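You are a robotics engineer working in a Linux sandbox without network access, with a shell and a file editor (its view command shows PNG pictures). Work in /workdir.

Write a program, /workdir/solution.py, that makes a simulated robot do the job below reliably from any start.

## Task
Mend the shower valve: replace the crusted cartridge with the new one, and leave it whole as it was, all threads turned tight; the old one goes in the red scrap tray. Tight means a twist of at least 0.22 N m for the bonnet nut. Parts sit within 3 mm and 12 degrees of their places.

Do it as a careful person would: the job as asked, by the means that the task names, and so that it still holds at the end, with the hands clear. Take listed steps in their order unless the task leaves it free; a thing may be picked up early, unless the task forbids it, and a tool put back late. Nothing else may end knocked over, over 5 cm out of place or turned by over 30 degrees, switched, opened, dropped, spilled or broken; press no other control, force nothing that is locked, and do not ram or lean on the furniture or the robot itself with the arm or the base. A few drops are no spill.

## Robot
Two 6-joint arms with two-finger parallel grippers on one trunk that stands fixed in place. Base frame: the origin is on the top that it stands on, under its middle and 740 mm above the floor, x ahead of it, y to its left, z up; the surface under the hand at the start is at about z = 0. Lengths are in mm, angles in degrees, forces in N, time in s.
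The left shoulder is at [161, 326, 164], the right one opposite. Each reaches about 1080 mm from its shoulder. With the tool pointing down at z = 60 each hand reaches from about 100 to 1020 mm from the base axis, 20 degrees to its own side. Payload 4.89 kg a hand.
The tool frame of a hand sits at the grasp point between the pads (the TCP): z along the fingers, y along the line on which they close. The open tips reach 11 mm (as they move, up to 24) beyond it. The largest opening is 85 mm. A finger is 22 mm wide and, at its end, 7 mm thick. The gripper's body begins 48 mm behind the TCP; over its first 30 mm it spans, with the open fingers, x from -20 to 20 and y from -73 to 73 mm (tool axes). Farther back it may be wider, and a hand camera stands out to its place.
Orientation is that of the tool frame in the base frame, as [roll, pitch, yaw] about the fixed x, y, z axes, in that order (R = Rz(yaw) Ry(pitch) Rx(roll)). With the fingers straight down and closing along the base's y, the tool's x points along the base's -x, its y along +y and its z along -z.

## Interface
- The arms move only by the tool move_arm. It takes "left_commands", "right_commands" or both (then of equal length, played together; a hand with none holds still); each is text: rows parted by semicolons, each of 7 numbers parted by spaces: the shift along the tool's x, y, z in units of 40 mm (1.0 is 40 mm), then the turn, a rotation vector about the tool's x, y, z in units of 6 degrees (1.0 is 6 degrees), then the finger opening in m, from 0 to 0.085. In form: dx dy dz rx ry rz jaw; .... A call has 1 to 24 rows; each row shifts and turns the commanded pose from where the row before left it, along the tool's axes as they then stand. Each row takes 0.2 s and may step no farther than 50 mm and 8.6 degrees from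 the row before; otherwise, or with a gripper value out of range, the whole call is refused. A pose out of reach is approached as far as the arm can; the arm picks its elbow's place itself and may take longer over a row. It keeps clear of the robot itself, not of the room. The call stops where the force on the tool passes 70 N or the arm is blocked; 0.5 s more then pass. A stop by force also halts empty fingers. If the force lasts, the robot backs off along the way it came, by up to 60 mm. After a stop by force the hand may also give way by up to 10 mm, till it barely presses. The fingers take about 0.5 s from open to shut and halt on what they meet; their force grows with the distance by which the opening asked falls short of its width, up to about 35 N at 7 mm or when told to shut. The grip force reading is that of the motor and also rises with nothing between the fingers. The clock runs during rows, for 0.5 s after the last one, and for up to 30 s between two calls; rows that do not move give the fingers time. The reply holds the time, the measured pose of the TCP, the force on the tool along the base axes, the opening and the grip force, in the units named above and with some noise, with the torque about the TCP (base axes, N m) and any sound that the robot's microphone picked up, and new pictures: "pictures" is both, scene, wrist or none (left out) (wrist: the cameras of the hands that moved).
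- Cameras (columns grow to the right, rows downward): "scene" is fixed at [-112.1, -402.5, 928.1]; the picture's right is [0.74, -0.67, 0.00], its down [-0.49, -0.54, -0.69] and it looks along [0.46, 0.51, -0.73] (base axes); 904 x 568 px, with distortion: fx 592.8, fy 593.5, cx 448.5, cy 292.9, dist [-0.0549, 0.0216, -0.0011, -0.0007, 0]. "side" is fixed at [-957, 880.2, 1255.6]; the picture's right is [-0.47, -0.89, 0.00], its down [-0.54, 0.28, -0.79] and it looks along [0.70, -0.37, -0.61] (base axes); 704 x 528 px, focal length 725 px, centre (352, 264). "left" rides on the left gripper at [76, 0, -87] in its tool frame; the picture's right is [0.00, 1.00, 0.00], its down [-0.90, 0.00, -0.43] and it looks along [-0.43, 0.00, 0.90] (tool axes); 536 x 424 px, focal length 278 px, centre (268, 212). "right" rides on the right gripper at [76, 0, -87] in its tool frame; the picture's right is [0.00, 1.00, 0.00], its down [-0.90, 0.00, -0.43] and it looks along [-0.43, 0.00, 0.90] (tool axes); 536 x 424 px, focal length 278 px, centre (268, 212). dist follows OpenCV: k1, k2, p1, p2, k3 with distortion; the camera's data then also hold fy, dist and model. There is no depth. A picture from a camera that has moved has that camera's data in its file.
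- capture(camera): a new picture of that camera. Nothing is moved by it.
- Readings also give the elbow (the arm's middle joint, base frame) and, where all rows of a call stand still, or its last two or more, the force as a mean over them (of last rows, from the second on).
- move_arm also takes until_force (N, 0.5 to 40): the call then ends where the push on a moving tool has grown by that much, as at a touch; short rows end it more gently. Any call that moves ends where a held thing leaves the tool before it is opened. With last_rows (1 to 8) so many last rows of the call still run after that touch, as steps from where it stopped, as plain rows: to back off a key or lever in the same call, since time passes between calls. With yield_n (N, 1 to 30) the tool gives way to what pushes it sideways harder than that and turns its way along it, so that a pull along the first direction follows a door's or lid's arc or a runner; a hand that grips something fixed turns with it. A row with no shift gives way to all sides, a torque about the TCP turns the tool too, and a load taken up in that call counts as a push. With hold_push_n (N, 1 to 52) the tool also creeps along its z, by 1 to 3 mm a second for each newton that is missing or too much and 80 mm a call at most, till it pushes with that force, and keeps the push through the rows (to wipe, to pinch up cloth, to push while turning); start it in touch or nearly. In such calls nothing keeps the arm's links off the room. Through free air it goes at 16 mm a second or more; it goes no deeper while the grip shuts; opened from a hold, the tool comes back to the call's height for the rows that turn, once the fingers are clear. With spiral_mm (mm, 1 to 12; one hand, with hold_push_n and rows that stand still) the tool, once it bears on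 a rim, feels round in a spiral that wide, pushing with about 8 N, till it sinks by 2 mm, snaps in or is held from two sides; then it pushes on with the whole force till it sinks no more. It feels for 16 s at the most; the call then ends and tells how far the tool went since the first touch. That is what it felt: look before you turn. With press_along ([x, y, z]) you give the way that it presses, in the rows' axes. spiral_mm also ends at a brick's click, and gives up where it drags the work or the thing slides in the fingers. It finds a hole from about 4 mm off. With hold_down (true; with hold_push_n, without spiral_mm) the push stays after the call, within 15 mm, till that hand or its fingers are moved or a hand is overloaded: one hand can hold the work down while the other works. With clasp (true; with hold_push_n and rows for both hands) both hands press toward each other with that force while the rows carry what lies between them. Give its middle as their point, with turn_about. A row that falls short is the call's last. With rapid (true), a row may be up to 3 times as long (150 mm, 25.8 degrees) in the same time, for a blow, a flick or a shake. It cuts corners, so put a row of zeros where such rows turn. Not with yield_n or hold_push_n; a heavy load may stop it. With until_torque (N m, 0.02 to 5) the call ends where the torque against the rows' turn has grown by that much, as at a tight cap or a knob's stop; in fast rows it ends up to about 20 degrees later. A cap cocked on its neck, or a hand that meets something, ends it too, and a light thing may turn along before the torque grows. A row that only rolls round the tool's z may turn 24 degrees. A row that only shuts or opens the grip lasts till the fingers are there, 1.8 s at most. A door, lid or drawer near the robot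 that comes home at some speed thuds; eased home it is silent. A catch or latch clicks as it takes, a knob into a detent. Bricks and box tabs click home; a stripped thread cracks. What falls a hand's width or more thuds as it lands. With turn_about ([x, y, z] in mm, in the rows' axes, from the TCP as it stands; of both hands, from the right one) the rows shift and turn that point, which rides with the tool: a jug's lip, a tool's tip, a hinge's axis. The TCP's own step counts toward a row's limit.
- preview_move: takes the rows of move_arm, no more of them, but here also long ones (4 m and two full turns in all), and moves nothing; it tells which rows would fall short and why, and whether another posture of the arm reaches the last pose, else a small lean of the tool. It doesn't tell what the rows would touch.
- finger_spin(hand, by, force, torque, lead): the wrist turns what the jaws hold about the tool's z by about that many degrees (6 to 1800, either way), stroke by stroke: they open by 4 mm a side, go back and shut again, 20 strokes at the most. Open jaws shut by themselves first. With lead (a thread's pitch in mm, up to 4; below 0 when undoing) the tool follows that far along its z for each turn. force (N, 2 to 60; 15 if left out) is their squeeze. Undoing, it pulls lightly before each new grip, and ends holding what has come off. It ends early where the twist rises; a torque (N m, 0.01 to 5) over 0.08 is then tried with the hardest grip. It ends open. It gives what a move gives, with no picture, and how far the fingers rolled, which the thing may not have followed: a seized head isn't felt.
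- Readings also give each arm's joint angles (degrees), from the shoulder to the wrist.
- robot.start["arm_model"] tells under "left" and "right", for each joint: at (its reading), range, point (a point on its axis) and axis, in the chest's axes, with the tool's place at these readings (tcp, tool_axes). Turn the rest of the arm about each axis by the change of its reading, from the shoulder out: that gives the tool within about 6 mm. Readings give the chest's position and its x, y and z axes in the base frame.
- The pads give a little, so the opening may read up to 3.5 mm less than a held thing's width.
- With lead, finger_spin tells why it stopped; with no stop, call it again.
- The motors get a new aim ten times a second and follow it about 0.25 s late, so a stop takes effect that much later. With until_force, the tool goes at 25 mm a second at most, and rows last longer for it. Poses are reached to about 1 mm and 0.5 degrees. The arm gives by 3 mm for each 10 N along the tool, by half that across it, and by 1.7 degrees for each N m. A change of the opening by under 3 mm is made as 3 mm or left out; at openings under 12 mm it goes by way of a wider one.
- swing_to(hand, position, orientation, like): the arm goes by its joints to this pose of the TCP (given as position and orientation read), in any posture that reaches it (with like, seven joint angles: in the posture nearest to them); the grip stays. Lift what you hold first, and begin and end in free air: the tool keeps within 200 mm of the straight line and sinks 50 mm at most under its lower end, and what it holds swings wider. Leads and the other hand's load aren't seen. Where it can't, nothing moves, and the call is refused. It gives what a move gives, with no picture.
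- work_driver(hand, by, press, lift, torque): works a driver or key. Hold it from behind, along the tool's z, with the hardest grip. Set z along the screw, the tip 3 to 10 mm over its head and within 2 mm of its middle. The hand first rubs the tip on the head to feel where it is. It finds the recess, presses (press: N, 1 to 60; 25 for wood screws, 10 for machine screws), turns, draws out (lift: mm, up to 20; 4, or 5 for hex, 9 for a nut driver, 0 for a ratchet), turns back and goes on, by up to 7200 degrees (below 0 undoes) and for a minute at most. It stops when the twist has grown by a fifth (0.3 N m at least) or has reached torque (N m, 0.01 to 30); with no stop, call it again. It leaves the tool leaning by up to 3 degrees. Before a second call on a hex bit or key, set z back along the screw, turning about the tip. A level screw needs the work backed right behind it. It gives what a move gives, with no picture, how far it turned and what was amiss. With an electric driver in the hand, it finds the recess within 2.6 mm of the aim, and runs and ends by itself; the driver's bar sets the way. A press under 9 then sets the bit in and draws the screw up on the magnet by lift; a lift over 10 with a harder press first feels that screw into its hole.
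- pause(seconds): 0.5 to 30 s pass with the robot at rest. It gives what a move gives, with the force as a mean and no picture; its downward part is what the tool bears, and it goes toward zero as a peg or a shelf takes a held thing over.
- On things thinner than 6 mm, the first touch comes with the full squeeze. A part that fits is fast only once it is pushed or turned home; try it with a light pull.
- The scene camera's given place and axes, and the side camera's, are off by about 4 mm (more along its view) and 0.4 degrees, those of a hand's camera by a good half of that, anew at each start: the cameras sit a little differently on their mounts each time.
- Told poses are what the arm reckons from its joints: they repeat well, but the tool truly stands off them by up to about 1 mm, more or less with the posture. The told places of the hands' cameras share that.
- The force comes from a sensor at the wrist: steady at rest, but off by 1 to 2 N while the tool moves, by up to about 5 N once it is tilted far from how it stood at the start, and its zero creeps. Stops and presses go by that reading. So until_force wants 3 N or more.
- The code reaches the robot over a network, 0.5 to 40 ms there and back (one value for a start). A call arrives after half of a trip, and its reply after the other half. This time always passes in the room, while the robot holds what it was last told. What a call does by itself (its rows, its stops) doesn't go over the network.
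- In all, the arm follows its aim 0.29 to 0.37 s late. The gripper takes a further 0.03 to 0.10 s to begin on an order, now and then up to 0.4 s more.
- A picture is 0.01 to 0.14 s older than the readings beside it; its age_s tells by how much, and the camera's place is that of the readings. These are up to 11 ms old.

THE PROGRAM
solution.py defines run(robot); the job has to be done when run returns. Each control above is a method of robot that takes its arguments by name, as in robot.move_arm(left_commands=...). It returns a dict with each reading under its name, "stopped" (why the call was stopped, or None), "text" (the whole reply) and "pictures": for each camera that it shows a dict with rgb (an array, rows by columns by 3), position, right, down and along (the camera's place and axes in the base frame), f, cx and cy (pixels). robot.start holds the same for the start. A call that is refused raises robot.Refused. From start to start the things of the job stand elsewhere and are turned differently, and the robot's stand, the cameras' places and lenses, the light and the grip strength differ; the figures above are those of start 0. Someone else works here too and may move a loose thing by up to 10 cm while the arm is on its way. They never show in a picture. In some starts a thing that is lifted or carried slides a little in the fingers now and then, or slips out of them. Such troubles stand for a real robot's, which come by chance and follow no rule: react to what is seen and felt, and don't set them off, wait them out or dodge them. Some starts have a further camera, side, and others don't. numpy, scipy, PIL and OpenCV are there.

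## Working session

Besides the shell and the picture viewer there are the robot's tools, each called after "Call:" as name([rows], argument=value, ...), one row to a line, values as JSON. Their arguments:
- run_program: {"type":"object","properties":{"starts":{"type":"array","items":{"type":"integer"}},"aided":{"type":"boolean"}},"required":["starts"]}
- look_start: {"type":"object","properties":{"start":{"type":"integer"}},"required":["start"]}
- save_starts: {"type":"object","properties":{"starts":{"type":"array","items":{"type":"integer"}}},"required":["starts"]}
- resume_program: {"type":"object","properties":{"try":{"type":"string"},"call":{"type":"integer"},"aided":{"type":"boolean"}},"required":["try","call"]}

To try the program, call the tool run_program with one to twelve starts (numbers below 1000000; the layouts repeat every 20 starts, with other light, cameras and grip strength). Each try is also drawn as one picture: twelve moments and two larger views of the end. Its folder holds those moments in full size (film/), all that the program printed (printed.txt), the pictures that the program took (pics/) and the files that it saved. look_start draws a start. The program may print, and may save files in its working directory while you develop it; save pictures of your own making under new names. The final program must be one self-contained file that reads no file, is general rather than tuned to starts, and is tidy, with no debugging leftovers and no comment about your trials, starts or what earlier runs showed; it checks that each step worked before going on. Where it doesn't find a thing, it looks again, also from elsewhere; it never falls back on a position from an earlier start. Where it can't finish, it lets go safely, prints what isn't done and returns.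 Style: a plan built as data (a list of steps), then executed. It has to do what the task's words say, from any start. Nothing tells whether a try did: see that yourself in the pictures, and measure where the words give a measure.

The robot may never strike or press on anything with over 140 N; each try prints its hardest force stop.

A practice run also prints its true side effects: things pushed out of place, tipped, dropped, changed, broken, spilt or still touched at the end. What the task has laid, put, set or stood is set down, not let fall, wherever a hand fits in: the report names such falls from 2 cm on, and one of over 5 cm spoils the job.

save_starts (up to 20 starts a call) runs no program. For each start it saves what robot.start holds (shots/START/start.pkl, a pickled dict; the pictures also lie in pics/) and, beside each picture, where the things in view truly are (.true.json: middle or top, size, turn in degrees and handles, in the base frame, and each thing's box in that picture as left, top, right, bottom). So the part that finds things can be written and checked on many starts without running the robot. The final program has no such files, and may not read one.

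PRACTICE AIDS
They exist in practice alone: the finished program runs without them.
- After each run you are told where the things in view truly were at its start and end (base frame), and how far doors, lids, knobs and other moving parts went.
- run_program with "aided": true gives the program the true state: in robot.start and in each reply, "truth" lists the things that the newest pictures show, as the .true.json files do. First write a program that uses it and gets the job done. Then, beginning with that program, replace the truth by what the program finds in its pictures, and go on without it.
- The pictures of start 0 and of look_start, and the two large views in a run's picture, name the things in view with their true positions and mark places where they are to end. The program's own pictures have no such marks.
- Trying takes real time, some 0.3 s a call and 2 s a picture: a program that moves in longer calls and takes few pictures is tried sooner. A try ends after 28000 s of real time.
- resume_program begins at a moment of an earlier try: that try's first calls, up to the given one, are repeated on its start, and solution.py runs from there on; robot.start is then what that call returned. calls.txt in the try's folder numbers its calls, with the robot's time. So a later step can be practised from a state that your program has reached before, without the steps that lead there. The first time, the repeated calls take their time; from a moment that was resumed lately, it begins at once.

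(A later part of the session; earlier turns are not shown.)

```bash
cd /workdir && sed -n 1,420p dev/p3_job.py
```

```text
# ---------------------------------------------------------------------------------------------
# The parts: how they rest, how they are gripped and where they belong
# ---------------------------------------------------------------------------------------------

@dataclass(frozen=True)
class Part:
    width: float            # of its round body
    height: float
    grip: float             # the TCP above its foot when it stands
    seat: float             # its foot above the bench when it is home on the valve
    proud: float            # how much higher it sits before it is pressed or screwed home
    keyed: bool
    pressed_with: float     # the opening with which the finger tips meet its top


PARTS = {
    'handle': Part(36, 32.4, 28, 97.5, 0, True, 0),
    'sleeve': Part(60, 44.3, 30, 50, 1, False, 32),
    'nut': Part(54, 32.3, 25, 55, 5, False, 32),
    'old cartridge': Part(35, 82.4, 56, 36, 0, True, 0),
    'new cartridge': Part(35, 82.4, 56, 36, 0, True, 0),
}
PITCH = 1.5                 # of the nut's thread
TWIST = 0.45                # N m that the nut is tightened to; 0.22 are asked for
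TRAY_FLOOR = 4.0
MOST_LEAN = 63.0


def bulk(name, T):
    """Convex solids that enclose the thing."""
    if name == 'valve':
        return [block(T, -85, 85, -120, 120, 0, 12), block(T, -85, 85, -11, 11, 0, 38),
                block(T, -11, 11, -115, 115, 0, 38), drum(T, 60, 0, 50), drum(T, 22, 0, 66)]
    if name == 'tray':
        rims = [(73, 80, -65, 65), (-80, -73, -65, 65), (-80, 80, 58, 65), (-80, 80, -65, -58)]
        return [block(T, -80, 80, -65, 65, 0, TRAY_FLOOR - 3)] + [block(T, *rim, 0, 30) for rim in rims]
    if name == 'leaflet':
        return [block(T, 0, 193, -210, 210, 0, 265, [(-0.87, 0, 0.49, 0)])]
    if name == 'handle':
        return [drum(T, 18, 0, 33), block(T, -74, 0, -8, 8, 19, 29)]
    if name.endswith('cartridge'):
        return [drum(T, 18, 0, 46), drum(T, 10.5, 0, 62), drum(T, 4.5, 0, 83)]
    return [drum(T, PARTS[name].width / 2, 0, PARTS[name].height)]


def rolled(x=0.0, y=0.0, z=0.0):
    """A turn about x, y and z, the last one first."""
    return twist(turn=(x, 0, 0)) @ twist(turn=(0, y, 0)) @ frame(yaw=z)


def rests(name):
    """The ways in which the thing can rest on the bench, the upright one first."""
    tipped = {'handle': [rolled(90, 0, 10), rolled(-90, 0, -10), rolled(180)],
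              'sleeve': [rolled(0, 90), rolled(180)], 'nut': [rolled(0, 90), rolled(180)],
              'old cartridge': [rolled(0, 90, 135)], 'new cartridge': [rolled(0, 90, 135)]}
    return [SHAPES[name].resting(turn) for turn in [np.eye(4)] + tipped.get(name, [])]


def leanings(name):
    """Ways in which the part can lean on something else."""
    turns = [rolled(0, tilt, 135) for tilt in (25, 50, 70, 110, 135, 155)[:4 if name.endswith('cartridge') else None]]
    if name == 'handle':
        turns = [rolled(roll, pitch) for roll, pitch in itertools.product(range(0, 360, 45), (-25, 5, 35))]
    return [SHAPES[name].resting(turn) for turn in turns]


def headings(name, rest, step):
    """The rest at every yaw at which it looks different."""
    if name in ('sleeve', 'nut') and abs(rest[2, 2]) > 0.99:
        return [rest]
    return [frame(yaw=yaw) @ rest for yaw in range(0, 180 if name in ('valve', 'tray') else 360, step)]


def stages(name):
    """Poses in which the part can be left on its way back to upright, each with a cost."""
    turns = [(0, rolled()), (40, rolled(0, 90)), (80, rolled(0, 180))]
    if name == 'handle':        # tilted by 30 degrees, it settles upright by itself
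        turns = [(0, rolled()), (10, rolled(30)), (10, rolled(-30)), (50, rolled(90, 0, 10)), (50, rolled(-90, 0, -10)),
                 (90, rolled(180))]
    return [(cost, SHAPES[name].resting(turn)) for cost, turn in turns[:2 if name.endswith('cartridge') else None]]


def alike(name, pose, upright):
    """Poses of the part that are as good as the given one for gripping it."""
    if name == 'handle' or (upright and PARTS[name].keyed):
        return pose[None]
    level = np.degrees(np.arctan2(pose[2, 1], pose[2, 0]))
    poses = np.array([pose @ frame(yaw=level + a) for a in range(0, 360, 15)])
    return poses if upright else poses[abs(poses[:, 2, 1]) < 0.14]


def grasps(name, upright):
    """Tool poses in the part's frame, each with the width between the pads and a cost."""
    part = PARTS[name]
    if upright:
        turns = (0, 15, -15, 30, -30, 180, 165, -165, 150, -150) if part.keyed else (0,)
        return [(frame(0, 0, part.grip, a) @ DOWN, part.width, abs(a) / 30) for a in turns]
    backs = (0, 6, 12, 17)
    pinches = [(frame(0, 0, min(part.height / 2, 26)), part.width, range(-180, 1, 15), backs)]
    if name == 'handle':
        pinches = [(frame(0, 0, 16), 36, range(0, 360, 15), backs),
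                   (frame(0, 0, 3.5, 90), 36, (135, -135), (15,)),
                   (frame(-48, 0, 24), 13, (0, 180), backs),
                   (frame(-48, 0, 24) @ rolled(90), 8, (0, 180), backs)]
    return [(centre @ rolled(0, swing, flip) @ DOWN @ frame(z=-back), width, back / 3)
            for centre, width, swings, backs in pinches for swing in swings for flip in (0, 180) for back in backs]


def middle_of(name, pose):
    return apply(pose, [SHAPES[name].middle])[0]


def opening_for(width):
    return min(OPEN, width + 22)


# ---------------------------------------------------------------------------------------------
# Looking
# ---------------------------------------------------------------------------------------------

TOURS = [[(250, 150, 0), (400, 150, 0), (260, -80, 0), (350, 400, -90)],
         [(350, 150, -90), (330, -80, -90), (300, -250, -45), (250, 0, -170), (300, 200, 90), (380, 560, 45),
          (560, 420, 0), (560, -200, 0)]]
TOUR_HEIGHT = 380.0
CELL = 8.0
BENCH_X, BENCH_Y = (-160, 800), (-800, 880)
SURE, CLEAR, LIKELY = 0.84, 0.76, 0.6      # likenesses


class Watcher:
    """Moves a hand camera about and keeps track of where the things are."""

    def __init__(self, robot):
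        self.robot = robot
        self.arm, self.idle = Arm(robot, 'left'), Arm(robot, 'right')
        self.room = Room([self.arm, self.idle])
        self.room.solids['stands'] = [drum(twist(arm.foot), 80, 0, 20) for arm in self.room.arms]
        self.places = {}                    # name -> the pose in which it was seen last
        self.fallen = set()                 # parts that left the fingers and have not been taken up since
        self.strays = []                    # places of the small things that lay about at first
        self.bench = None                   # for each cell: 1 bare bench, 0 something else, -1 not seen

    def note(self, name, pose):
        self.places[name] = pose
        self.room.solids[name] = bulk(name, pose)

    def solids(self, *but):
        return [shape for name, shapes in self.room.solids.items() if name not in but for shape in shapes]

    def travel(self, goal, load=None, onward=()):
        """Takes the hand to the goal through free air. False if there is no way there, or on to the further poses."""
        arm = self.arm
        for legs in itertools.islice(self.room.routes(arm, goal, arm.jaw or arm.width, load), 8):
            path = [T for leg in legs for T in leg + leg[-1:]]
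            if arm.allowed(path) and (not onward or arm.allowed(path + list(onward))):
                self.follow(path)
                return True
        return False

    def follow(self, path):
        """Goes along the path; where the arm is blocked, goes back the way it came."""
        arm, trail = self.arm, np.array([self.arm.aim, *path])
        try:
            arm.play(path)
        except Blocked:
            reached = norm(apply(trail, 100 * np.eye(3)) - apply(arm.pose, 100 * np.eye(3)), axis=(1, 2)).argmin()
            arm.play(between(arm.aim, trail[max(reached - 1, 0)]) + list(trail[:reached][::-1]))
            raise
        arm.trust_reading()

    def change_arms(self):
        """Folds the working arm away, high up, and goes on with the other one."""
        arm = self.arm
        if not self.travel(frame(*arm.foot[:2], 680, 45 * arm.hand) @ frame(190, 134 * arm.hand) @ DOWN):
            raise Trouble('the %s arm cannot be folded away' % arm.side)
        self.arm, self.idle = self.idle, arm

    def look(self):
        arm = self.arm
        arm.rest(1, pictures='wrist')
        balls = np.vstack([MAST, self.idle.body(), arm.posture(arm.pose[None])[0][0]])
        return View(arm, arm.reply['pictures'][arm.side], balls)

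    def tour(self, viewpoints):
        """Views from high above; they also tell where the bench is bare."""
        self.arm.jaw, views = OPEN, []
        for x, y, yaw in viewpoints:
            goal = frame(x, -self.arm.hand * y, TOUR_HEIGHT, -self.arm.hand * yaw) @ DOWN
            if self.room.clearance(self.arm, [goal])[0] > 0 and self.travel(goal):
                views.append(self.look())
        if not views:
            raise OutOfReach('no view of the bench')
        return views

    def close_views(self, point, count=2):
        """Views of the point from different sides."""
        arm, views = self.arm, []
        arm.jaw = OPEN
        ways = sorted(itertools.product(range(-180, 180, 30), (0, 40, 90, 140), (0, 70, 160)),
                      key=lambda way: abs(wrap(way[0] - yaw_of(arm.aim))) / 3 + way[1] + way[2])
        goals = np.array([frame(*point, yaw) @ frame(ahead, 0, up) @ DOWN for yaw, ahead, up in ways])
        misses = 0
        for goal in goals[self.room.clearance(arm, goals) > 3]:
            if all(abs(wrap(yaw_of(goal) - yaw_of(view.tool))) > 80 for view in views):
                if self.travel(goal):
                    views.append(self.look())
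                else:
                    misses += 1
            if len(views) == count or misses == 4:
                break
        return views

    def map_bench(self, views, missing=None):
        """Notes where the bench is bare; gives the places of small things that are not known yet."""
        cells = grid(*BENCH_X, *BENCH_Y, CELL, 15)
        green, count = np.zeros(len(cells)), np.zeros(len(cells))
        for view in views:
            rows, columns = view.pixels(view.project(cells))
            seen = (view.open[rows, columns] > 0) & unblocked(cells, view.eye, self.solids(missing), -14)
            green += seen * view.maps[GREEN][rows, columns]
            count += seen
        seen = np.where(count > 0, green > 0.5 * count, -1).reshape(len(np.unique(cells[:, 0])), -1)
        self.bench = seen if self.bench is None else np.where(seen < 0, self.bench, seen)
        xs, ys = (start + CELL * np.flatnonzero((self.bench == 1).sum(axis) > 12) for axis, (start, _) in ((1, BENCH_X), (0, BENCH_Y)))
        if len(xs) and len(ys):     # walls may stand close behind the bench and beside it
            self.room.walls = [solid(np.eye(4), [face]) for face in ((-1, 0, 0, -xs.max() - 30), (0, 1, 0, ys.min() - 120))]
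        _, _, sizes, centres = cv2.connectedComponentsWithStats((seen == 0).astype(np.uint8))
        bare, other = (cv2.blur((seen == value).astype(np.float32), (19, 19)) for value in (1, 0))
        places = [np.array([BENCH_X[0] + CELL * i, BENCH_Y[0] + CELL * j, 0]) for (j, i), area in zip(centres, sizes[:, 4])
                  if 4 <= area <= 200 and bare[int(i), int(j)] > max(0.2, 1.3 * other[int(i), int(j)] - area / 361)]
        return [place for place in places if all(distance_to(wall, place) > 34 for wall in self.room.walls)]

    def survey(self):
        """Finds the valve, the tray and the leaflet, and sees whether the valve is put together."""
        views, found = [], {}
        for viewpoints in TOURS:
            views += self.tour(viewpoints)
            self.map_bench(views)
            found = {name: self.find_large(name, views) for name in ('valve', 'tray', 'leaflet')}
            if min(score for score, _ in found.values()) > 0.45:
                break
        for name, (score, pose) in found.items():
            if score > 0.4:
                self.note(name, frame(*pose[:2, 3], 0, yaw_of(pose)))
        if not {'valve', 'tray'} <= set(self.places):
            raise Trouble('the valve or the tray is not to be seen')
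        valve = self.places['valve']
        for name in ('old cartridge', 'nut', 'sleeve', 'handle'):
            self.note(name, raised(valve, PARTS[name].seat))
        self.room.solids['handle'] += bulk('handle', self.places['handle'] @ frame(yaw=180))
        close = self.calibrate(views)
        turns = [self.places['valve'] @ frame(yaw=yaw) for yaw in (0, 180)]
        valve = max(turns, key=lambda T: self.refit('handle', raised(T, PARTS['handle'].seat), close)[0])
        self.note('valve', valve)
        for name in ('old cartridge', 'nut', 'sleeve', 'handle'):
            self.note(name, raised(valve, PARTS[name].seat))
        self.strays = self.map_bench(views)
        return True

    def find_large(self, name, views):
        step = 20 if name == 'leaflet' else 10
        poses = headings(name, rests(name)[0], 10)
        if name == 'leaflet':
            poses = [pose for pose in poses if abs(yaw_of(pose)) <= 60]
        return best(search(SHAPES[name], poses, grid(100, 760, -400, 640, step), views))

    def calibrate(self, views=()):
        """Measures the valve and the camera's mount from views all round the valve."""
        valve = self.places['valve']
        close = self.close_views(raised(valve, 175)[:3, 3], 4)
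        if len(close) < 2:
            raise OutOfReach('the valve cannot be seen from close by')
        blockers = self.solids('valve') + bulk('valve', valve)[1:3]
        valve = fit(SHAPES['valve'], valve, close + list(views), (8, 8, 0.03, 0.03, 0.03, 4), valve, blockers,
                    (14, 10, 6, 4, 2.5, 1.5, 1.5), calibrate=True)
        if likeness(SHAPES['valve'], valve, close, blockers) < 0.55:
            raise Trouble('the valve does not look as it should')
        self.note('valve', frame(*valve[:2, 3], 0, yaw_of(valve)))
        return close

    def refit(self, name, pose, views, spread=(5, 5, 3, 3, 3, 5)):
        blockers = self.solids(name)
        pose = fit(SHAPES[name], pose, views, spread, twist(middle_of(name, pose)), blockers)
        return likeness(SHAPES[name], pose, views, blockers), pose

    def supports(self, centre, reach):
        """For each height at which a thing could rest near the centre: the places, and the colour there."""
        cells = grid(centre[0] - reach, centre[0] + reach, centre[1] - reach, centre[1] + reach, 4)
        (tray, *_), (board, _, _, plate, _) = self.room.solids['tray'], self.room.solids['valve']
        tray, board, plate = ((cells @ normals.T - offsets)[:, abs(normals[:, 2]) < 0.5].max(1) for normals, offsets in (tray, board, plate))
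        levels = [(0, (tray > 0) & (board > -10), GREEN), (TRAY_FLOOR, tray < 0, RED),
                  (12, (board < 10) & (plate > 0), ANY), (50, plate < 10, ANY)]
        return [(cells[there] + (0, 0, height), ground) for height, there, ground in levels if there.any()]

    def vacant(self, name, pose):
        """Whether the part could be at the pose: not within another thing, unless nested on the valve."""
        others = self.solids(name)
        return self.on_valve(pose) or min(distance_to(shape, middle_of(name, pose)) for shape in others) > 8

    def on_valve(self, pose):
        return norm(pose[:2, 3] - self.places['valve'][:2, 3]) < 12 and tilt_of(pose) < 25 and pose[2, 3] > 25

    def fits(self, name, centre, views):
        """Lists of likenesses and poses of the thing near the centre, for the likeliest kinds of pose first."""
        shape, blockers, valve = SHAPES[name], self.solids(name), self.places['valve']
        if name in self.places:
            yield [self.refit(name, self.places[name], views)]
        if name not in PARTS:
            places = grid(centre[0] - 130, centre[0] + 130, centre[1] - 130, centre[1] + 130, 6)
            yield search(shape, headings(name, np.eye(4), 12), places, views, blockers, 5)
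            return
        if norm(valve[:2, 3] - centre[:2]) < 130:
            axis = np.array([(*valve[:2, 3], z) for z in np.arange(PARTS[name].seat, 122, 2.5)])
            yield search(shape, headings(name, np.eye(4), 10), axis, views, blockers, 4)
        levels = self.supports(centre, 132)
        for (places, ground), rest in itertools.product(levels, rests(name)):
            fits = search(shape, headings(name, rest, 12), places, views, blockers, 5, ground=ground)
            yield fits + [self.refit(name, pose, views, (5, 5, 8, 12, 12, 8)) for score, pose in fits if 0.4 < score < SURE]
        for (places, ground), rest in itertools.product(levels, leanings(name)):
            near = np.min([distance_to(thing, places + (0, 0, 20)) for thing in blockers], 0) < 40
            yield search(shape, headings(name, rest, 20), places[near], views, blockers, 3, 10, ground)

    def recognise(self, name, centre, views):
        """The likeness and the pose of the thing near the centre."""
        found = []
        for fits in self.fits(name, centre, views):
            found += [(score - 0.03 * self.awry(name, pose), pose) for score, pose in fits if self.vacant(name, pose)]
            if best(found)[0] > SURE:
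                break
        return best(found)

    @staticmethod
    def awry(name, pose):
        """Whether the pose is none of those in which the thing rests by itself."""
        return min(abs(tilt_of(pose) - tilt_of(rest)) for rest in rests(name)) > 4

    def settled(self, name, pose, views):
        """The pose with what is known added: on the valve's axis, at its seat, or flat on the bench."""
        valve, part = self.places['valve'], PARTS.get(name)
        if part and tilt_of(pose) > 6:
            return pose
        if name == 'new cartridge':
            pose = max((pose @ frame(yaw=yaw) for yaw in (0, 90, 180, 270)),
                       key=lambda T: key_shows(T, views, self.solids(name)))
        yaw = yaw_of(self.places[name] if part and not part.keyed else pose)
        if part and norm(pose[:2, 3] - valve[:2, 3]) < 2.5:
            if abs(pose[2, 3] - part.seat) > 2.5:
                return frame(*valve[:2, 3], pose[2, 3], yaw)
            return frame(*valve[:2, 3], part.seat, yaw_of(valve) if name.endswith('cartridge') else yaw)
        if not part or abs(pose[2, 3]) < 2.8:
            return self.refit(name, frame(*pose[:2, 3], 0, yaw), views, (3, 3, 0.01, 0.01, 0.01, 3))[1]
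        return pose

    def guesses(self, name):
        """Places worth a close look, the likeliest first."""
        last = self.places[name][:3, 3] if name in self.places else self.places['valve'][:3, 3]
        if name in self.places:
            yield last
        for viewpoints in TOURS:
            views = self.tour(viewpoints)
            if name in PARTS:
                yield from sorted(self.map_bench(views, name), key=lambda place: norm(place - last))[:6]
            else:
                yield self.find_large(name, views)[1][:3, 3]
        if name in PARTS:
            yield from (self.places[thing][:3, 3] for thing in ('valve', 'tray'))

    def locate(self, name):
        """Looks for the thing, from close by and if need be all over the bench, and gives its pose."""
        size, doubtful = np.ptp(SHAPES[name].corners, axis=0), []
        for guess in self.guesses(name):
            for _ in range(2):
                views = self.close_views((*guess[:2], max(guess[2] + size[2] + 45, size[0], 110)),
                                         3 if name == 'new cartridge' else 2)
                score, pose = self.recognise(name, guess, views) if views else (0.0, None)
                if score < 0.55:
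                    break
                if norm(pose[:2, 3] - guess[:2]) < 50:
                    expected = name in self.places and name not in self.fallen and norm(pose[:3, 3] - self.places[name][:3, 3]) < 12
                    if score > (LIKELY if expected or name not in PARTS else CLEAR):
                        self.note(name, self.settled(name, pose, views))
                        return self.places[name]
                    doubtful.append((score, self.settled(name, pose, views)))
                    break
                guess = pose[:3, 3]
        score, pose = best(doubtful)
        if score < LIKELY + 0.06:
            raise OutOfReach('the %s is not to be seen' % name)
        self.note(name, pose)
        return pose

    def confirm(self, name, view, within):
        """Makes sure that the thing is still where it was seen."""
        score, pose = self.refit(name, self.places[name], [view], (2, 2, 0.05, 0.05, 0.05, 2))
        if score < 0.5 or norm(middle_of(name, pose) - middle_of(name, self.places[name])) > within:
            raise Trouble('the %s is no longer where it was' % name)


# ---------------------------------------------------------------------------------------------
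# Handling
# ---------------------------------------------------------------------------------------------

STANDOFF = 70.0
NUDGES = [(0, 0), (0, 0), (1.2, 0), (-2.4, 0), (1.2, 3), (0, -6), (0, 3)]     # along the tool's x, and about its z


class Handler(Watcher):
    """Takes parts up and sets them down. Goals are lists of (cost, pose of the part)."""

    def __init__(self, robot):
        super().__init__(robot)
        self.held = None                    # the name of the part in the fingers
        self.hold = np.eye(4)               # its pose in the tool frame
        self.slid = False

    def in_tray(self, name, pose):
        x, y, z = apply(inv(self.places['tray']), [middle_of(name, pose)])[0]
        return abs(x) < 70 and abs(y) < 55 and z < TRAY_FLOOR + PARTS[name].height / 2 + 5
```

```bash
cd /workdir && sed -n 421,1000p dev/p3_job.py
```

```text
    def free_spots(self, name, count):
        """Places on bare bench with room round them, each with a cost."""
        cells = grid(*BENCH_X, *BENCH_Y, CELL)
        bare = cv2.distanceTransform((self.bench == 1).astype(np.uint8), cv2.DIST_L2, 3).ravel() * CELL
        cells, bare = cells[bare > 40], bare[bare > 40]
        apart = np.min([distance_to(shape, cells + (0, 0, 8)) for shape in self.solids(name)], 0)
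        reach = np.min([norm(cells - foot, axis=1) for foot in (self.arm.foot, self.idle.foot, (0, 0, 0))], 0)
        costs = (norm(cells - self.places['valve'][:3, 3], axis=1) + 4 * (95 - np.minimum(apart, bare + 20)).clip(0)
                 + 2 * (280 - reach).clip(0) + 1000 * (apart < 55)) / 25
        for _ in range(count):
            k = costs.argmin()
            yield costs[k], cells[k]
            costs = np.where(norm(cells - cells[k], axis=1) < 80, np.inf, costs)

    def parking(self, name, pose):
        """Goals on the bench: upright if it can be, else so that the next grip can turn the part further up."""
        spots = [(cost + abs(yaw) / 25, frame(*cell, yaw_of(self.places['valve']) + yaw))
                 for cost, cell in self.free_spots(name, 5 if tilt_of(pose) < 8 else 9) for yaw in range(-180, 180, 30)]
        goals = []
        for price, stage in stages(name):
            if price == 0 or tilt_of(stage) < tilt_of(pose) + 25:
                poses, spare = np.array([spot for _, spot in spots]) @ stage, np.full(len(spots), 10.0 * (price < 20))
                better = [goal for goal in goals if tilt_of(goal[1]) < tilt_of(stage) - 25]
                for grasp, width, _ in grasps(name, False) if price >= 20 else ():
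                    if lean_of(stage @ grasp) <= MOST_LEAN and self.merits(name, better, grasp, width).max() > -price - 20:
                        spare = np.maximum(spare, self.room_for_hand(name, poses, grasp, width))
                goals += [(price + cost + 100 * (room < 6), goal) for (cost, _), goal, room in zip(spots, poses, spare)]
        return goals

    def room_for_hand(self, name, poses, grasp, width):
        """Spare room for the hand that takes or leaves the part at each of the poses."""
        tools, spare = poses @ grasp, np.full(len(poses), -1000.0)
        usable = np.flatnonzero(lean_of(tools) <= MOST_LEAN)
        if len(usable):
            tools, first = tools[usable], poses[usable[0]]
            ignore = [name]
            if self.on_valve(first):
                ignore += ['valve'] + [other for other in PARTS if other in self.places and self.on_valve(self.places[other])]
            spare[usable] = np.min([self.room.clearance(self.arm, tools @ frame(z=-back), opening, ignore=ignore)
                                    for back, opening in ((0, width), (0, opening_for(width)), (STANDOFF, OPEN))], 0)
        return spare

    def merits(self, name, goals, grasp, width, cap=20.0):
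        costs, poses = (np.array(column) for column in zip(*goals))
        spare = np.minimum(self.room_for_hand(name, poses, grasp, width), cap)
        return np.where(spare > 0, spare / 2 - costs - (lean_of(poses @ grasp) / 20) ** 2, -np.inf)

    def choose_grasps(self, name, pose, goals, upright=True):
        """Poses of the part with grasps and widths, best first, with which it can be taken and left at a goal."""
        poses, options = alike(name, pose, upright), []
        for grasp, width, cost in grasps(name, upright):
            spare = np.minimum(self.room_for_hand(name, poses, grasp, width), 20)
            merit = self.merits(name, goals, grasp, width, spare.max()).max() if spare.max() > 0 else -np.inf
            for start, room in zip(poses, spare):
                if room > 0 and merit > -np.inf:
                    turn = abs(wrap(yaw_of(start @ grasp) - yaw_of(self.arm.aim)))
                    options.append((cost + (lean_of(start @ grasp) / 20) ** 2 + turn / 200 + (spare.max() - room) / 2 - merit,
                                    start, grasp, width))
        return [option[1:] for option in sorted(options, key=lambda option: option[0])]

    def reach_round(self, name, choices):
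        """Brings the open fingers round the part, with the first of the choices to which there is a way."""
        arm = self.arm
        for pose, grasp, width in choices[:6]:
            arm.jaw, within = opening_for(width), 3 if tilt_of(pose) < 8 else 6
            if self.travel(pose @ grasp @ frame(z=-STANDOFF), onward=[pose @ grasp]):
                self.confirm(name, self.look(), within)
                if arm.line(pose @ grasp, 5, until_force=8):
                    raise Trouble('the fingers touched something on their way to the %s' % name)
                self.confirm(name, self.look(), within)
                return pose, width
        raise OutOfReach('no way to the %s' % name)

    def take(self, name, choices):
        arm = self.arm
        pose, width = self.reach_round(name, choices)
        arm.grip(0)
        if abs(arm.width - width) > 5:
            raise Trouble('the fingers missed the %s' % name)
        hold = inv(arm.pose) @ pose
        if tilt_of(pose) < 1:
            hold[1, 3] = 0
        if name == 'nut' and self.on_valve(pose):
            self.unscrew(pose[2, 3])
        self.held, self.hold, self.slid = name, hold, False
        self.fallen.discard(name)
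        del self.room.solids[name]
        self.lift()

    def unscrew(self, foot):
        """Turns the gripped nut, stroke by stroke, until a light pull lifts it."""
        arm, part = self.arm, PARTS['nut']
        start, rise, top = arm.aim, 0.0, max(0, part.seat + part.proud - foot)
        ignore = ['valve', 'nut', 'old cartridge', 'new cartridge']
        ends = []
        for way in (1, -1):
            spare = self.room.clearance(arm, [start @ frame(yaw=way * a) for a in range(5, 80, 5)], 70, ignore=ignore)
            ends.append(start @ frame(yaw=way * 5 * np.cumprod(spare > 0).sum()))
        sweep, turned_by = wrap(yaw_of(ends[1]) - yaw_of(ends[0])), 0
        while sweep > 25 and turned_by < 2200:
            stroke = wrap(yaw_of(ends[1]) - yaw_of(arm.aim))
            turned_by += stroke
            rise = min(top, turned_by * PITCH / 360)
            arm.line(raised(ends[1], rise + 2))
            if not arm.line(raised(arm.aim, 6), 1, until_force=7):
                return
            arm.line(raised(ends[1], rise))
            arm.grip(part.width + 13)
            arm.line(raised(ends[0], rise))
            arm.trust_reading()
            arm.line(raised(ends[0], rise))
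            arm.grip(0)
        raise Trouble('the nut does not come off')

    def gauge(self):
        """Sees how the part sits in the fingers."""
        name, view = self.held, self.look()
        shape, pose = SHAPES[name], view.tool @ self.hold
        if self.arm.width < 4:
            raise Trouble('the %s has left the fingers' % name)
        kept, (score, seen) = held_pose(shape, pose, view)
        if max(kept, score) < LIKELY:
            self.slid = True
        elif score > kept + 0.05 and (norm(middle_of(name, seen) - middle_of(name, pose)) > 3.5
                                    or tilt_of(inv(pose) @ seen) > 4):
            self.hold, self.slid = inv(view.tool) @ seen, True
        return view

    def headroom(self, name, pose):
        """How far the part has to rise from the pose to be well above everything."""
        points = apply(pose, SHAPES[name].corners)
        rise = max(0.0, 22 - points[:, 2].min())
        while min(distance_to(shape, points + (0, 0, rise)).min() for shape in self.solids(name)) < 16:
            rise += 2
        return rise

    def lift(self):
        arm = self.arm
        for _ in range(4):
            rise = self.headroom(self.held, arm.aim @ self.hold)
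            if rise < 3:
                return
            if arm.line(raised(arm.aim, rise), 5, until_force=20):
                raise Trouble('the %s is stuck' % self.held)
            self.gauge()
        raise Trouble('the %s keeps sliding' % self.held)

    def set_down(self, goals):
        """Carries the held part to the best of the goals, lowers it until it rests there and lets go."""
        arm, name = self.arm, self.held
        merits = self.merits(name, goals, inv(self.hold), arm.width)
        load = apply(self.hold, SHAPES[name].corners[::7])
        for goal in (goals[k][1] for k in np.argsort(-merits)[:6] if merits[k] > -np.inf):
            over = raised(goal, self.headroom(name, goal))
            if self.on_valve(goal) and self.slid:
                raise Trouble('the %s has slid in the fingers' % name)
            if self.travel(over @ inv(self.hold), load, [raised(goal, -6) @ inv(self.hold)]):
                break
        else:
            raise OutOfReach('no way to set the %s down' % name)
        view = self.gauge()
        if self.in_tray(name, goal):
            self.room.solids[name] = bulk(name, arm.pose @ self.hold)
            try:
                self.confirm('tray', view, 8)
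            finally:
                del self.room.solids[name]
        arm.line(over @ inv(self.hold))
        if self.on_valve(goal):
            self.feel_home(goal)
        else:
            self.lower(goal[2, 3] - 6, 5)
            self.gauge()
            if (arm.pose @ self.hold)[2, 3] > goal[2, 3] + 8:
                self.room.solids['obstacle %d' % len(self.room.solids)] = [drum(twist(goal[:3, 3] * (1, 1, 0)), 30, 0, 20)]
                raise Trouble('something is in the way of the %s' % name)
        self.note(name, goal)
        self.release()

    def lower(self, height, force):
        arm = self.arm
        return arm.line(raised(arm.aim, height - (arm.aim @ self.hold)[2, 3]), 5, until_force=force)

    def feel_home(self, goal):
        """Lowers the part onto the valve; where it catches, gives way to the push and feels round."""
        arm, free = self.arm, self.arm.force
        for shift, turn in NUDGES:
            if self.slid:
                raise Trouble('the %s has slid in the fingers' % self.held)
            self.lower(goal[2, 3] - 5, 10)
            if (arm.pose @ self.hold)[2, 3] < goal[2, 3] + 3:
                return
            self.gauge()
            arm.line(twist((arm.force - free) * (0.15, 0.15, 0) + (0, 0, 1.2)) @ arm.aim @ frame(shift, 0, 0, turn))
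        raise Trouble('the %s does not go onto its seat' % self.held)

    def release(self):
        arm = self.arm
        if arm.jaw == 0:
            arm.grip(opening_for(arm.width))
        self.held = None
        back, up = arm.aim @ frame(z=-STANDOFF), raised(arm.aim, STANDOFF)
        arm.line(back if self.room.clearance(arm, [back], arm.jaw, ignore=PARTS)[0] > -4 else up, 10)

    def let_go(self):
        """After a mishap: sets down whatever is in the fingers and draws the hand back."""
        arm, name = self.arm, self.held
        arm.rest(5)
        if name and arm.width >= 4:
            try:
                self.gauge()
                self.lift()
                return self.set_down(self.parking(name, arm.pose @ self.hold))
            except Trouble:
                arm.rest(5)
        if name:
            if arm.width >= 4:
                balls = arm.balls(arm.aim[None], hand_balls(arm.width))[0]
                arm.line(raised(arm.aim, min(-1, 2 - (balls[:, 2] - balls[:, 3]).min())), 5, until_force=5)
            x, y, z = (arm.pose @ self.hold)[:3, 3]
            self.fallen.add(name)
            self.note(name, frame(x, y, max(z, 0) * self.on_valve(frame(x, y, z)), yaw_of(arm.pose @ self.hold)))
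        self.release()


# ---------------------------------------------------------------------------------------------
# The job. Each step looks first, does the next thing that is needed, and tells whether it is done.
# ---------------------------------------------------------------------------------------------

class Job(Handler):

    def get_ready(self):
        for arm in (self.arm, self.idle):
            arm.line(raised(arm.aim, max(0, TOUR_HEIGHT - arm.aim[2, 3])))
        self.arm, self.idle = self.room.arms[::-1]
        self.change_arms()
        return True

    def find(self, name):
        """Finds the part among the things that lie about; the others are kept clear of from then on."""
        place = self.locate(name)[:3, 3]
        self.room.solids['strays'] = [drum(twist(stray), 28, 0, 35) for stray in self.strays if norm(stray - place) > 110]
        return True

    def move(self, name, pose, goals=()):
        """Takes the part to one of the goals; where that cannot be done at once, to a better place on the bench."""
        if goals and all(self.merits(name, goals, grasp, width).max() == -np.inf for grasp, width, _ in grasps(name, True)):
            raise OutOfReach('the place for the %s is out of reach' % name)
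        stands = tilt_of(pose) < (25 if self.on_valve(pose) else 8)
        choices = self.choose_grasps(name, pose, goals) if goals and tilt_of(pose) < 8 else []
        if not choices:
            goals = self.parking(name, pose)
            choices = (stands and self.choose_grasps(name, pose, goals)) or self.choose_grasps(name, pose, goals, False)
        self.take(name, choices)
        self.set_down(goals)
        return False

    def take_off(self, name):
        pose = self.locate(name)
        return (tilt_of(pose) < 5 and pose[2, 3] < 2) or self.move(name, pose)

    def scrap(self, name):
        tray, pose = self.locate('tray'), self.locate(name)
        if self.in_tray(name, pose):
            if name not in self.fallen:
                return True
            self.fallen.discard(name)
        return self.move(name, pose, [(np.hypot(x, y) / 8, tray @ frame(x, y, TRAY_FLOOR, yaw))
                                      for x in (-40, -20, 0, 20, 40) for y in (-25, 0, 25) for yaw in range(0, 360, 30)])

    def put_on(self, name):
        part, pose = PARTS[name], self.locate(name)
        seat = raised(self.places['valve'], part.seat + part.proud)
        if not self.on_valve(pose):
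            return self.move(name, pose, [(abs(yaw) / 10, seat @ frame(yaw=yaw))
                                          for yaw in ([0] if part.keyed else range(-180, 180, 30))])
        askew = tilt_of(pose) > 6 or (part.keyed and abs(yaw_of(inv(seat) @ pose)) > 9)
        if askew or pose[2, 3] > seat[2, 3] + 3 or name in self.fallen:
            return self.move(name, pose)
        if name == 'nut':
            self.tighten(pose)
        return abs(self.press(name, pose) - part.seat) < 2.5 or self.move(name, self.locate(name))

    def tighten(self, pose):
        arm = self.arm
        self.reach_round('nut', self.choose_grasps('nut', pose, [(0, pose)]))
        for _ in range(8):
            reply = arm.read(self.robot.finger_spin(hand=arm.side, by=1800, force=20, lead=PITCH, torque=TWIST))
            arm.aim, arm.jaw = arm.pose.copy(), opening_for(PARTS['nut'].width)
            height = max(arm.aim[2, 3], PARTS['nut'].seat + PARTS['nut'].grip)
            arm.line(frame(*pose[:2, 3], height, yaw_of(arm.aim)) @ DOWN)
            if 'rose to the torque' in (reply['stopped'] or '') and self.resists_twist():
                return self.release()
        raise Trouble('the nut does not come tight')

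    def resists_twist(self):
        """Grips the nut anew and turns it on, slowly: whether it holds the full twist."""
        arm = self.arm
        arm.grip(0)
        tight = arm.play([arm.aim @ frame(yaw=0.25 * k) for k in range(1, 25)], until_torque=TWIST)
        arm.grip(opening_for(arm.width))
        return tight

    def press(self, name, pose):
        """Presses on the part's top with the finger tips, and gives the height of its foot as felt."""
        arm, part = self.arm, PARTS[name]
        reach = part.height + tip_depth(part.pressed_with)
        for start, grasp, _ in self.choose_grasps(name, pose, [(0, pose)])[:4]:
            over = raised(start @ grasp, reach - part.grip + 35)
            arm.jaw = part.pressed_with
            if self.travel(over):
                arm.line(raised(over, -27))
                arm.line(raised(over, -55), 5, until_force=32)
                foot = arm.pose[2, 3] - reach
                arm.line(over)
                return foot
        raise OutOfReach('no way to press on the %s' % name)

    def withdraw(self):
        self.arm.jaw = OPEN
        return bool(self.tour(TOURS[0]))


PLAN = [
    ('clear the idle arm away', Job.get_ready),
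    ('find the valve and the scrap tray', Job.survey),
    ('find the new cartridge', Job.find, 'new cartridge'),
    ('take the handle off', Job.take_off, 'handle'),
    ('take the sleeve off', Job.take_off, 'sleeve'),
    ('unscrew the bonnet nut', Job.take_off, 'nut'),
    ('put the crusted cartridge in the scrap tray', Job.scrap, 'old cartridge'),
    ('put the new cartridge in', Job.put_on, 'new cartridge'),
    ('screw the bonnet nut on tight', Job.put_on, 'nut'),
    ('put the sleeve back', Job.put_on, 'sleeve'),
    ('put the handle back', Job.put_on, 'handle'),
    ('take the hands clear', Job.withdraw),
]
PASSES, ARM_CHANGES = 16, 6     # at the most, for one step


def recover(job, trouble):
    try:
        job.let_go()
        if isinstance(trouble, OutOfReach) and 'valve' in job.places:
            job.change_arms()
            job.calibrate()
    except (Trouble, job.robot.Refused) as further:
        print('  and then:', further)


def carry_out(job, action, *what):
    changes = 0
    for _ in range(PASSES):
        try:
            if action(job, *what):
                return True
        except (Trouble, job.robot.Refused) as trouble:
            print('  trouble:', trouble)
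            changes += isinstance(trouble, OutOfReach)
            recover(job, trouble)
            if changes == ARM_CHANGES:
                break
    return False


def run(robot):
    job = Job(robot)
    for number, (label, *step) in enumerate(PLAN):
        print(label)
        if not carry_out(job, *step):
            print('NOT DONE:', '; '.join(label for label, *_ in PLAN[number:-1]))
            return
    print('the valve is mended')
```

```bash
cd /workdir && cat dev/spy.py dev/log.py dev/chaos.py dev/c1.py dev/sum.py dev/h2.py dev/ed.py dev/pk.py; ls runs | tail -12; ls runs/028_start8 | tail -30
```

```text
# ---- development only -------------------------------------------------------------------------
import pickle, time
np.set_printoptions(precision=2, suppress=True, linewidth=160)
class Spy:
    def __init__(s, robot):
        s.r, s.start, s.Refused, s.n, s.tag, s.truth, s.time = robot, robot.start, robot.Refused, 0, '', {}, 0
        s.note(robot.start); s.calls = 0; s.hook = None
    def note(s, rep):
        for t in rep.get('truth') or []: s.truth[t['name']] = t
        s.time = rep.get('time', s.time)
    def __getattr__(s, name):
        def call(**kw):
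            rep = getattr(s.r, name)(**kw); s.note(rep); s.calls += 1
            for cam, pic in (rep.get('pictures') or {}).items():
                if cam in ('left', 'right') and cam + '_position' in rep:
                    s.n += 1
                    d = dict(png=cv2.imencode('.png', pic['rgb'][:, :, ::-1])[1], cam=cam, tag=s.tag, truth=rep.get('truth'), call=s.calls,
                             p=rep[cam + '_position'], o=rep[cam + '_orientation'], w=rep[cam + '_gripper_width'], f=pic['f'], cx=pic['cx'], cy=pic['cy'])
                    pickle.dump(d, open('v%03d.pkl' % s.n, 'wb'))
            if 'text' in rep and name != 'preview_move':
                extra = [l for l in rep['text'].split('\n') if not l.startswith(('left_', 'right_', 'chest', 'time', 'left joints', 'right joints', 'stopped in row', 'taken', 'stops so far', 'head pan'))]
                if extra: print('   [%d %.0fs %s]' % (s.calls, s.time, name), ' | '.join(extra)[:230])
            if s.hook: s.hook(name, rep)
            return rep
        return call

# ---- dev logging --------------------------------------------------------------------------------
import traceback, sys, builtins
LOG=[]
def print(*a,**k):
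    LOG.append(' '.join(map(str,a))); open('log.txt','a').write(LOG[-1]+'\n')
TN={'handle':'lever handle','sleeve':'trim sleeve','nut':'bonnet nut','old cartridge':'crusted cartridge','new cartridge':'new cartridge','tray':'red scrap tray'}
def fmt(x):
    if isinstance(x,np.ndarray) and x.shape==(4,4): return '<%.1f %.1f %.1f y%.0f t%.0f>'%(*x[:3,3],yaw_of(x),tilt_of(x))
    if isinstance(x,np.ndarray): return str(x) if x.size<7 else 'arr'
    if isinstance(x,float): return '%.2f'%x
    if isinstance(x,tuple): return '('+', '.join(map(fmt,x))+')'
    if isinstance(x,list): return '[%d]'%len(x)
    if isinstance(x,View): return 'view'
    return str(x)
def tr(job,name):
    t=job.robot.truth.get(TN.get(name))
    return '' if not t else 'TRUE %s y%s t%s'%(t.get('centre') or t.get('top'),wrap(t['yaw']+90),t.get('tilt'))
def trace(cls,meth,extra=None):
    f=getattr(cls,meth)
    def g(self,*a,**k):
        t=time.process_time(); c=self.robot.calls; old=self.robot.tag
        if meth in('locate','gauge','confirm','tour','calibrate'): self.robot.tag=meth+' '+(a[0] if a and isinstance(a[0],str) else str(getattr(self,'held','') or ''))
        try: r=f(self,*a,**k)
        except Trouble: print('    %s(%s) raised, calls %d-%d'%(meth,', '.join(map(fmt,a)),c,self.robot.calls), extra(self,a,None) if extra else ''); raise
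        finally: self.robot.tag=old
        print('    %s(%s) -> %s  [c%d v%d %.1fs]'%(meth,', '.join(map(fmt,a)),fmt(r),self.robot.calls,self.robot.n,time.process_time()-t), extra(self,a,r) if extra else '')
        return r
    setattr(cls,meth,g)
trace(Watcher,'locate',lambda s,a,r:('mid %s '%middle_of(a[0],r) if r is not None else '')+tr(s,a[0]))
trace(Watcher,'recognise',lambda s,a,r:'v%d'%s.robot.n); trace(Watcher,'find_large'); trace(Watcher,'change_arms')
trace(Watcher,'calibrate',lambda s,a,r:fmt(s.places['valve'])+' mount %s'%(s.arm.mount[:3,3]-[75.6,0,-86.4]))
trace(Watcher,'map_bench',lambda s,a,r:([tuple(int(v) for v in p[:2]) for p in r],[float(w[1][0]) for w in s.room.walls]))
trace(Handler,'choose_grasps',lambda s,a,r:r and 'tool '+fmt(r[0][0]@r[0][1]@DOWN)+' w%d'%r[0][2])
trace(Handler,'unscrew'); trace(Handler,'let_go')
trace(Handler,'lower',lambda s,a,r:'at '+fmt(s.arm.pose@s.hold)+' F %s'%s.arm.force)
trace(Job,'press',lambda s,a,r:tr(s,a[0])); trace(Job,'resists_twist',lambda s,a,r:tr(s,'nut'))
_held_pose=held_pose
def held_pose(shape,pose,view):
    kept,(score,seen)=r=_held_pose(shape,pose,view); D=inv(pose)@seen
    d=(apply(seen,[shape.middle])[0]-apply(pose,[shape.middle])[0])@view.tool[:3,:3]
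    if kept<.75 or score>kept+.05: print('      held %.2f %.2f moved %s tilt %.1f w %.1f v%d'%(kept,score,d,tilt_of(D),view.arm.width,view.arm.robot.n), fmt(pose))
    return r
_look=Watcher.look
_gauge=Handler.gauge
def gauge(self):
    self.robot.tag='gauge '+self.held; return _gauge(self)
Handler.gauge=gauge
_confirm=Watcher.confirm
def confirm(self,name,view,within):
    score,pose=self.refit(name,self.places[name],[view],(2,2,.05,.05,.05,2)); d=norm(middle_of(name,pose)-middle_of(name,self.places[name]))
    if score<.72 or d>within*.6: print('      confirm %s %.2f %.1f v%d'%(name,score,d,self.robot.n),tr(self,name))
    return _confirm(self,name,view,within)
Watcher.confirm=confirm
_travel=Watcher.travel
def travel(self,goal,load=None,onward=()):
    t=time.process_time(); r=_travel(self,goal,load,onward)
    if not r or time.process_time()-t>1.5: print('      travel',r,fmt(self.arm.aim@DOWN),'->',fmt(goal@DOWN),'%.1fs'%(time.process_time()-t))
    return r
Watcher.travel=travel
_play=Arm.play
def play(self,poses,**o):
    t0=self.torque; r=_play(self,poses,**o)
    if 'until_torque' in o: print('      twist',t0,'->',self.torque,'F',self.force)
    return r
Arm.play=play
_run=run
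def run(robot):
    robot=Spy(robot); t=time.process_time()
    try: _run(robot)
    except Exception: print(traceback.format_exc()); builtins.print(LOG[-1][-150:])
    print('calls',robot.calls,'time',robot.time,'cpu %.0f'%(time.process_time()-t))
    builtins.print(LOG[-2][:80],'|',LOG[-1],'| troubles',sum('trouble:' in l for l in LOG))

_recog=Watcher.recognise
def recognise(self,name,centre,views):
    r=_recog(self,name,centre,views); n=self.robot.n
    if name in PARTS: pickle.dump(dict(name=name,centre=centre,nums=list(range(n-len(views)+1,n+1)),places=dict(self.places),solids=dict(self.room.solids),side=self.arm.side,mount=self.arm.mount,idle=self.idle.aim,truth=self.robot.truth.get(TN[name]),result=r,fallen=name in self.fallen),open('case%03d.pkl'%n,'wb'))
    return r
Watcher.recognise=recognise

# ---- dev: practise recovery by letting a carried part go on purpose ------------------------------
import zlib
CH={}
_follow=Watcher.follow
def follow(self,path):
    name=getattr(self,'held',None)
    if name and 'rng' not in CH:
        CH['rng']=np.random.default_rng(zlib.crc32(self.robot.start['pictures']['scene']['rgb'].tobytes())); CH['n']=0
        CH['at']=set(CH['rng'].choice(WHICH,HOWMANY,replace=False)); CH['seen']={}; print('  CHAOS plan',CH['at'])
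    if name:
        key=name+(' on' if CH.get('back') else ' off')
        if key in CH['at']:
            CH['at'].discard(key); rng=CH['rng']; arm=self.arm
            k=int(rng.integers(1,len(path))); arm.play(path[:k])
            if rng.random()<LEANP:
                for _ in range(30):
                    a=rng.uniform(0,6.28); l=rng.uniform(20,55); T=twist(arm.aim[:3,3]+(0,0,30),(l*np.cos(a),l*np.sin(a),0))@twist(-arm.aim[:3,3])@arm.aim
                    p=between(arm.aim,T)
                    if self.room.clearance(arm,p,85,apply(self.hold,SHAPES[name].corners[::7])).min()>5: arm.play(p); break
                arm.jaw=85; arm.rest(4)
            else:
                arm.jaw=85; arm.play(path[k:k+3])
            print('  CHAOS drop',key,fmt(arm.pose@self.hold)); arm.rest(5); arm.grip(0)
            raise Trouble('the held thing left the tool')
    return _follow(self,path)
Watcher.follow=follow
_scrap=Job.scrap
def scrap(self,name):
    r=_scrap(self,name)
    if r: CH['back']=True
    return r
PLAN=[(l,scrap if a is Job.scrap else a,*w) for l,a,*w in PLAN]
ALL=['handle off','sleeve off','nut off','old cartridge off','new cartridge on','nut on','sleeve on','handle on']
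WHICH,HOWMANY,LEANP=ALL,2,0.5
import sys,glob,re
for f in sorted(sum((glob.glob('/workdir/runs/%s*/log.txt'%a) for a in sys.argv[1:]),[])):
    print('==',f.split('/')[-2])
    for l in open(f):
        if re.search(r'trouble|and then|CHAOS|NOT DONE|mended|^calls|Error|leant|thud|crack|change_arms\(\) -> None  \[c\d\d',l): print('  ',l.strip()[:170])
import pickle, glob, sys, time, re
exec(open('/workdir/dev/p1_motion.py').read()+open('/workdir/dev/p2_vision.py').read()+open('/workdir/dev/p3_job.py').read())
_src=open('/workdir/dev/h.py').read().split('\n',2)[2]; exec(_src)
def offjob(run):
    r=Rb(); r.start=pickle.load(open('/workdir/shots/%d/start.pkl'%(int(re.search(r'start(\d+)',run).group(1))%20),'rb'))
    J=Job(r); L,R=setup(run); J.arm,J.idle=L,R; J.room.arms=[L,R]; return J,L,R
def pics(run,*nums): return [ld(run+'/v%03d.pkl'%n) for n in nums]
def sub(path, old, new):
    s=open(path).read(); assert s.count(old)==1,(path,s.count(old),old[:70]); open(path,'w').write(s.replace(old,new))
def cut(path, a, b, new):
    s=open(path).read(); i=s.index(a); j=s.index(b,i); open(path,'w').write(s[:i]+new+s[j:])
P1,P2,P3='/workdir/dev/p1_motion.py','/workdir/dev/p2_vision.py','/workdir/dev/p3_job.py'
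import pickle, glob, sys, cv2, numpy as np
def ld(f):
    d=pickle.load(open(f,'rb')); d['bgr']=cv2.imdecode(d['png'],1); d['file']=f; return d
def sheet(ims, out='dev/a.png', cols=3, s=1.0):
    ims=[cv2.resize(i,None,fx=s,fy=s,interpolation=cv2.INTER_AREA if s<1 else cv2.INTER_CUBIC) for i in ims]
    h,w=max(i.shape[0] for i in ims),max(i.shape[1] for i in ims); cols=min(cols,len(ims))
    W=np.zeros((h*((len(ims)+cols-1)//cols),w*cols,3),np.uint8)
    for k,i in enumerate(ims): W[k//cols*h:k//cols*h+i.shape[0],k%cols*w:k%cols*w+i.shape[1]]=i
    cv2.imwrite(out,W)
def lab(i,t):
    i=np.ascontiguousarray(i); cv2.putText(i,t,(3,12),0,.42,(0,255,255),1,cv2.LINE_AA); return i
if __name__=='__main__':
    import argparse
    a=argparse.ArgumentParser(); a.add_argument('f',nargs='+'); a.add_argument('-c',type=int,default=3); a.add_argument('-s',type=float,default=1); a.add_argument('-x',type=int,nargs=4); a.add_argument('-t'); a.add_argument('-n',type=int,default=99)
    a=a.parse_args(); ims=[]
    for f in a.f:
        d=ld(f)
        if a.t and not any(t in d['tag'] for t in a.t.split(',')): continue
        i=d['bgr']
        if a.x: i=i[a.x[1]:a.x[3],a.x[0]:a.x[2]]
        ims.append(lab(i,f.replace('runs/','').replace('.pkl','').replace('start','s')+' '+d['tag']))
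    sheet(ims[:a.n],cols=a.c,s=a.s)
026_start3
026_start4
026_start6
026_start7
026_start8
027_start6
028_start1
028_start10
028_start3
028_start4
028_start7
028_start8
v177.pkl
v178.pkl
v179.pkl
v180.pkl
v181.pkl
v182.pkl
v183.pkl
v184.pkl
v185.pkl
v186.pkl
v187.pkl
v188.pkl
v189.pkl
v190.pkl
v191.pkl
v192.pkl
v193.pkl
v194.pkl
v195.pkl
v196.pkl
v197.pkl
v198.pkl
v199.pkl
v200.pkl
v201.pkl
v202.pkl
v203.pkl
v204.pkl
v205.pkl
v206.pkl
```

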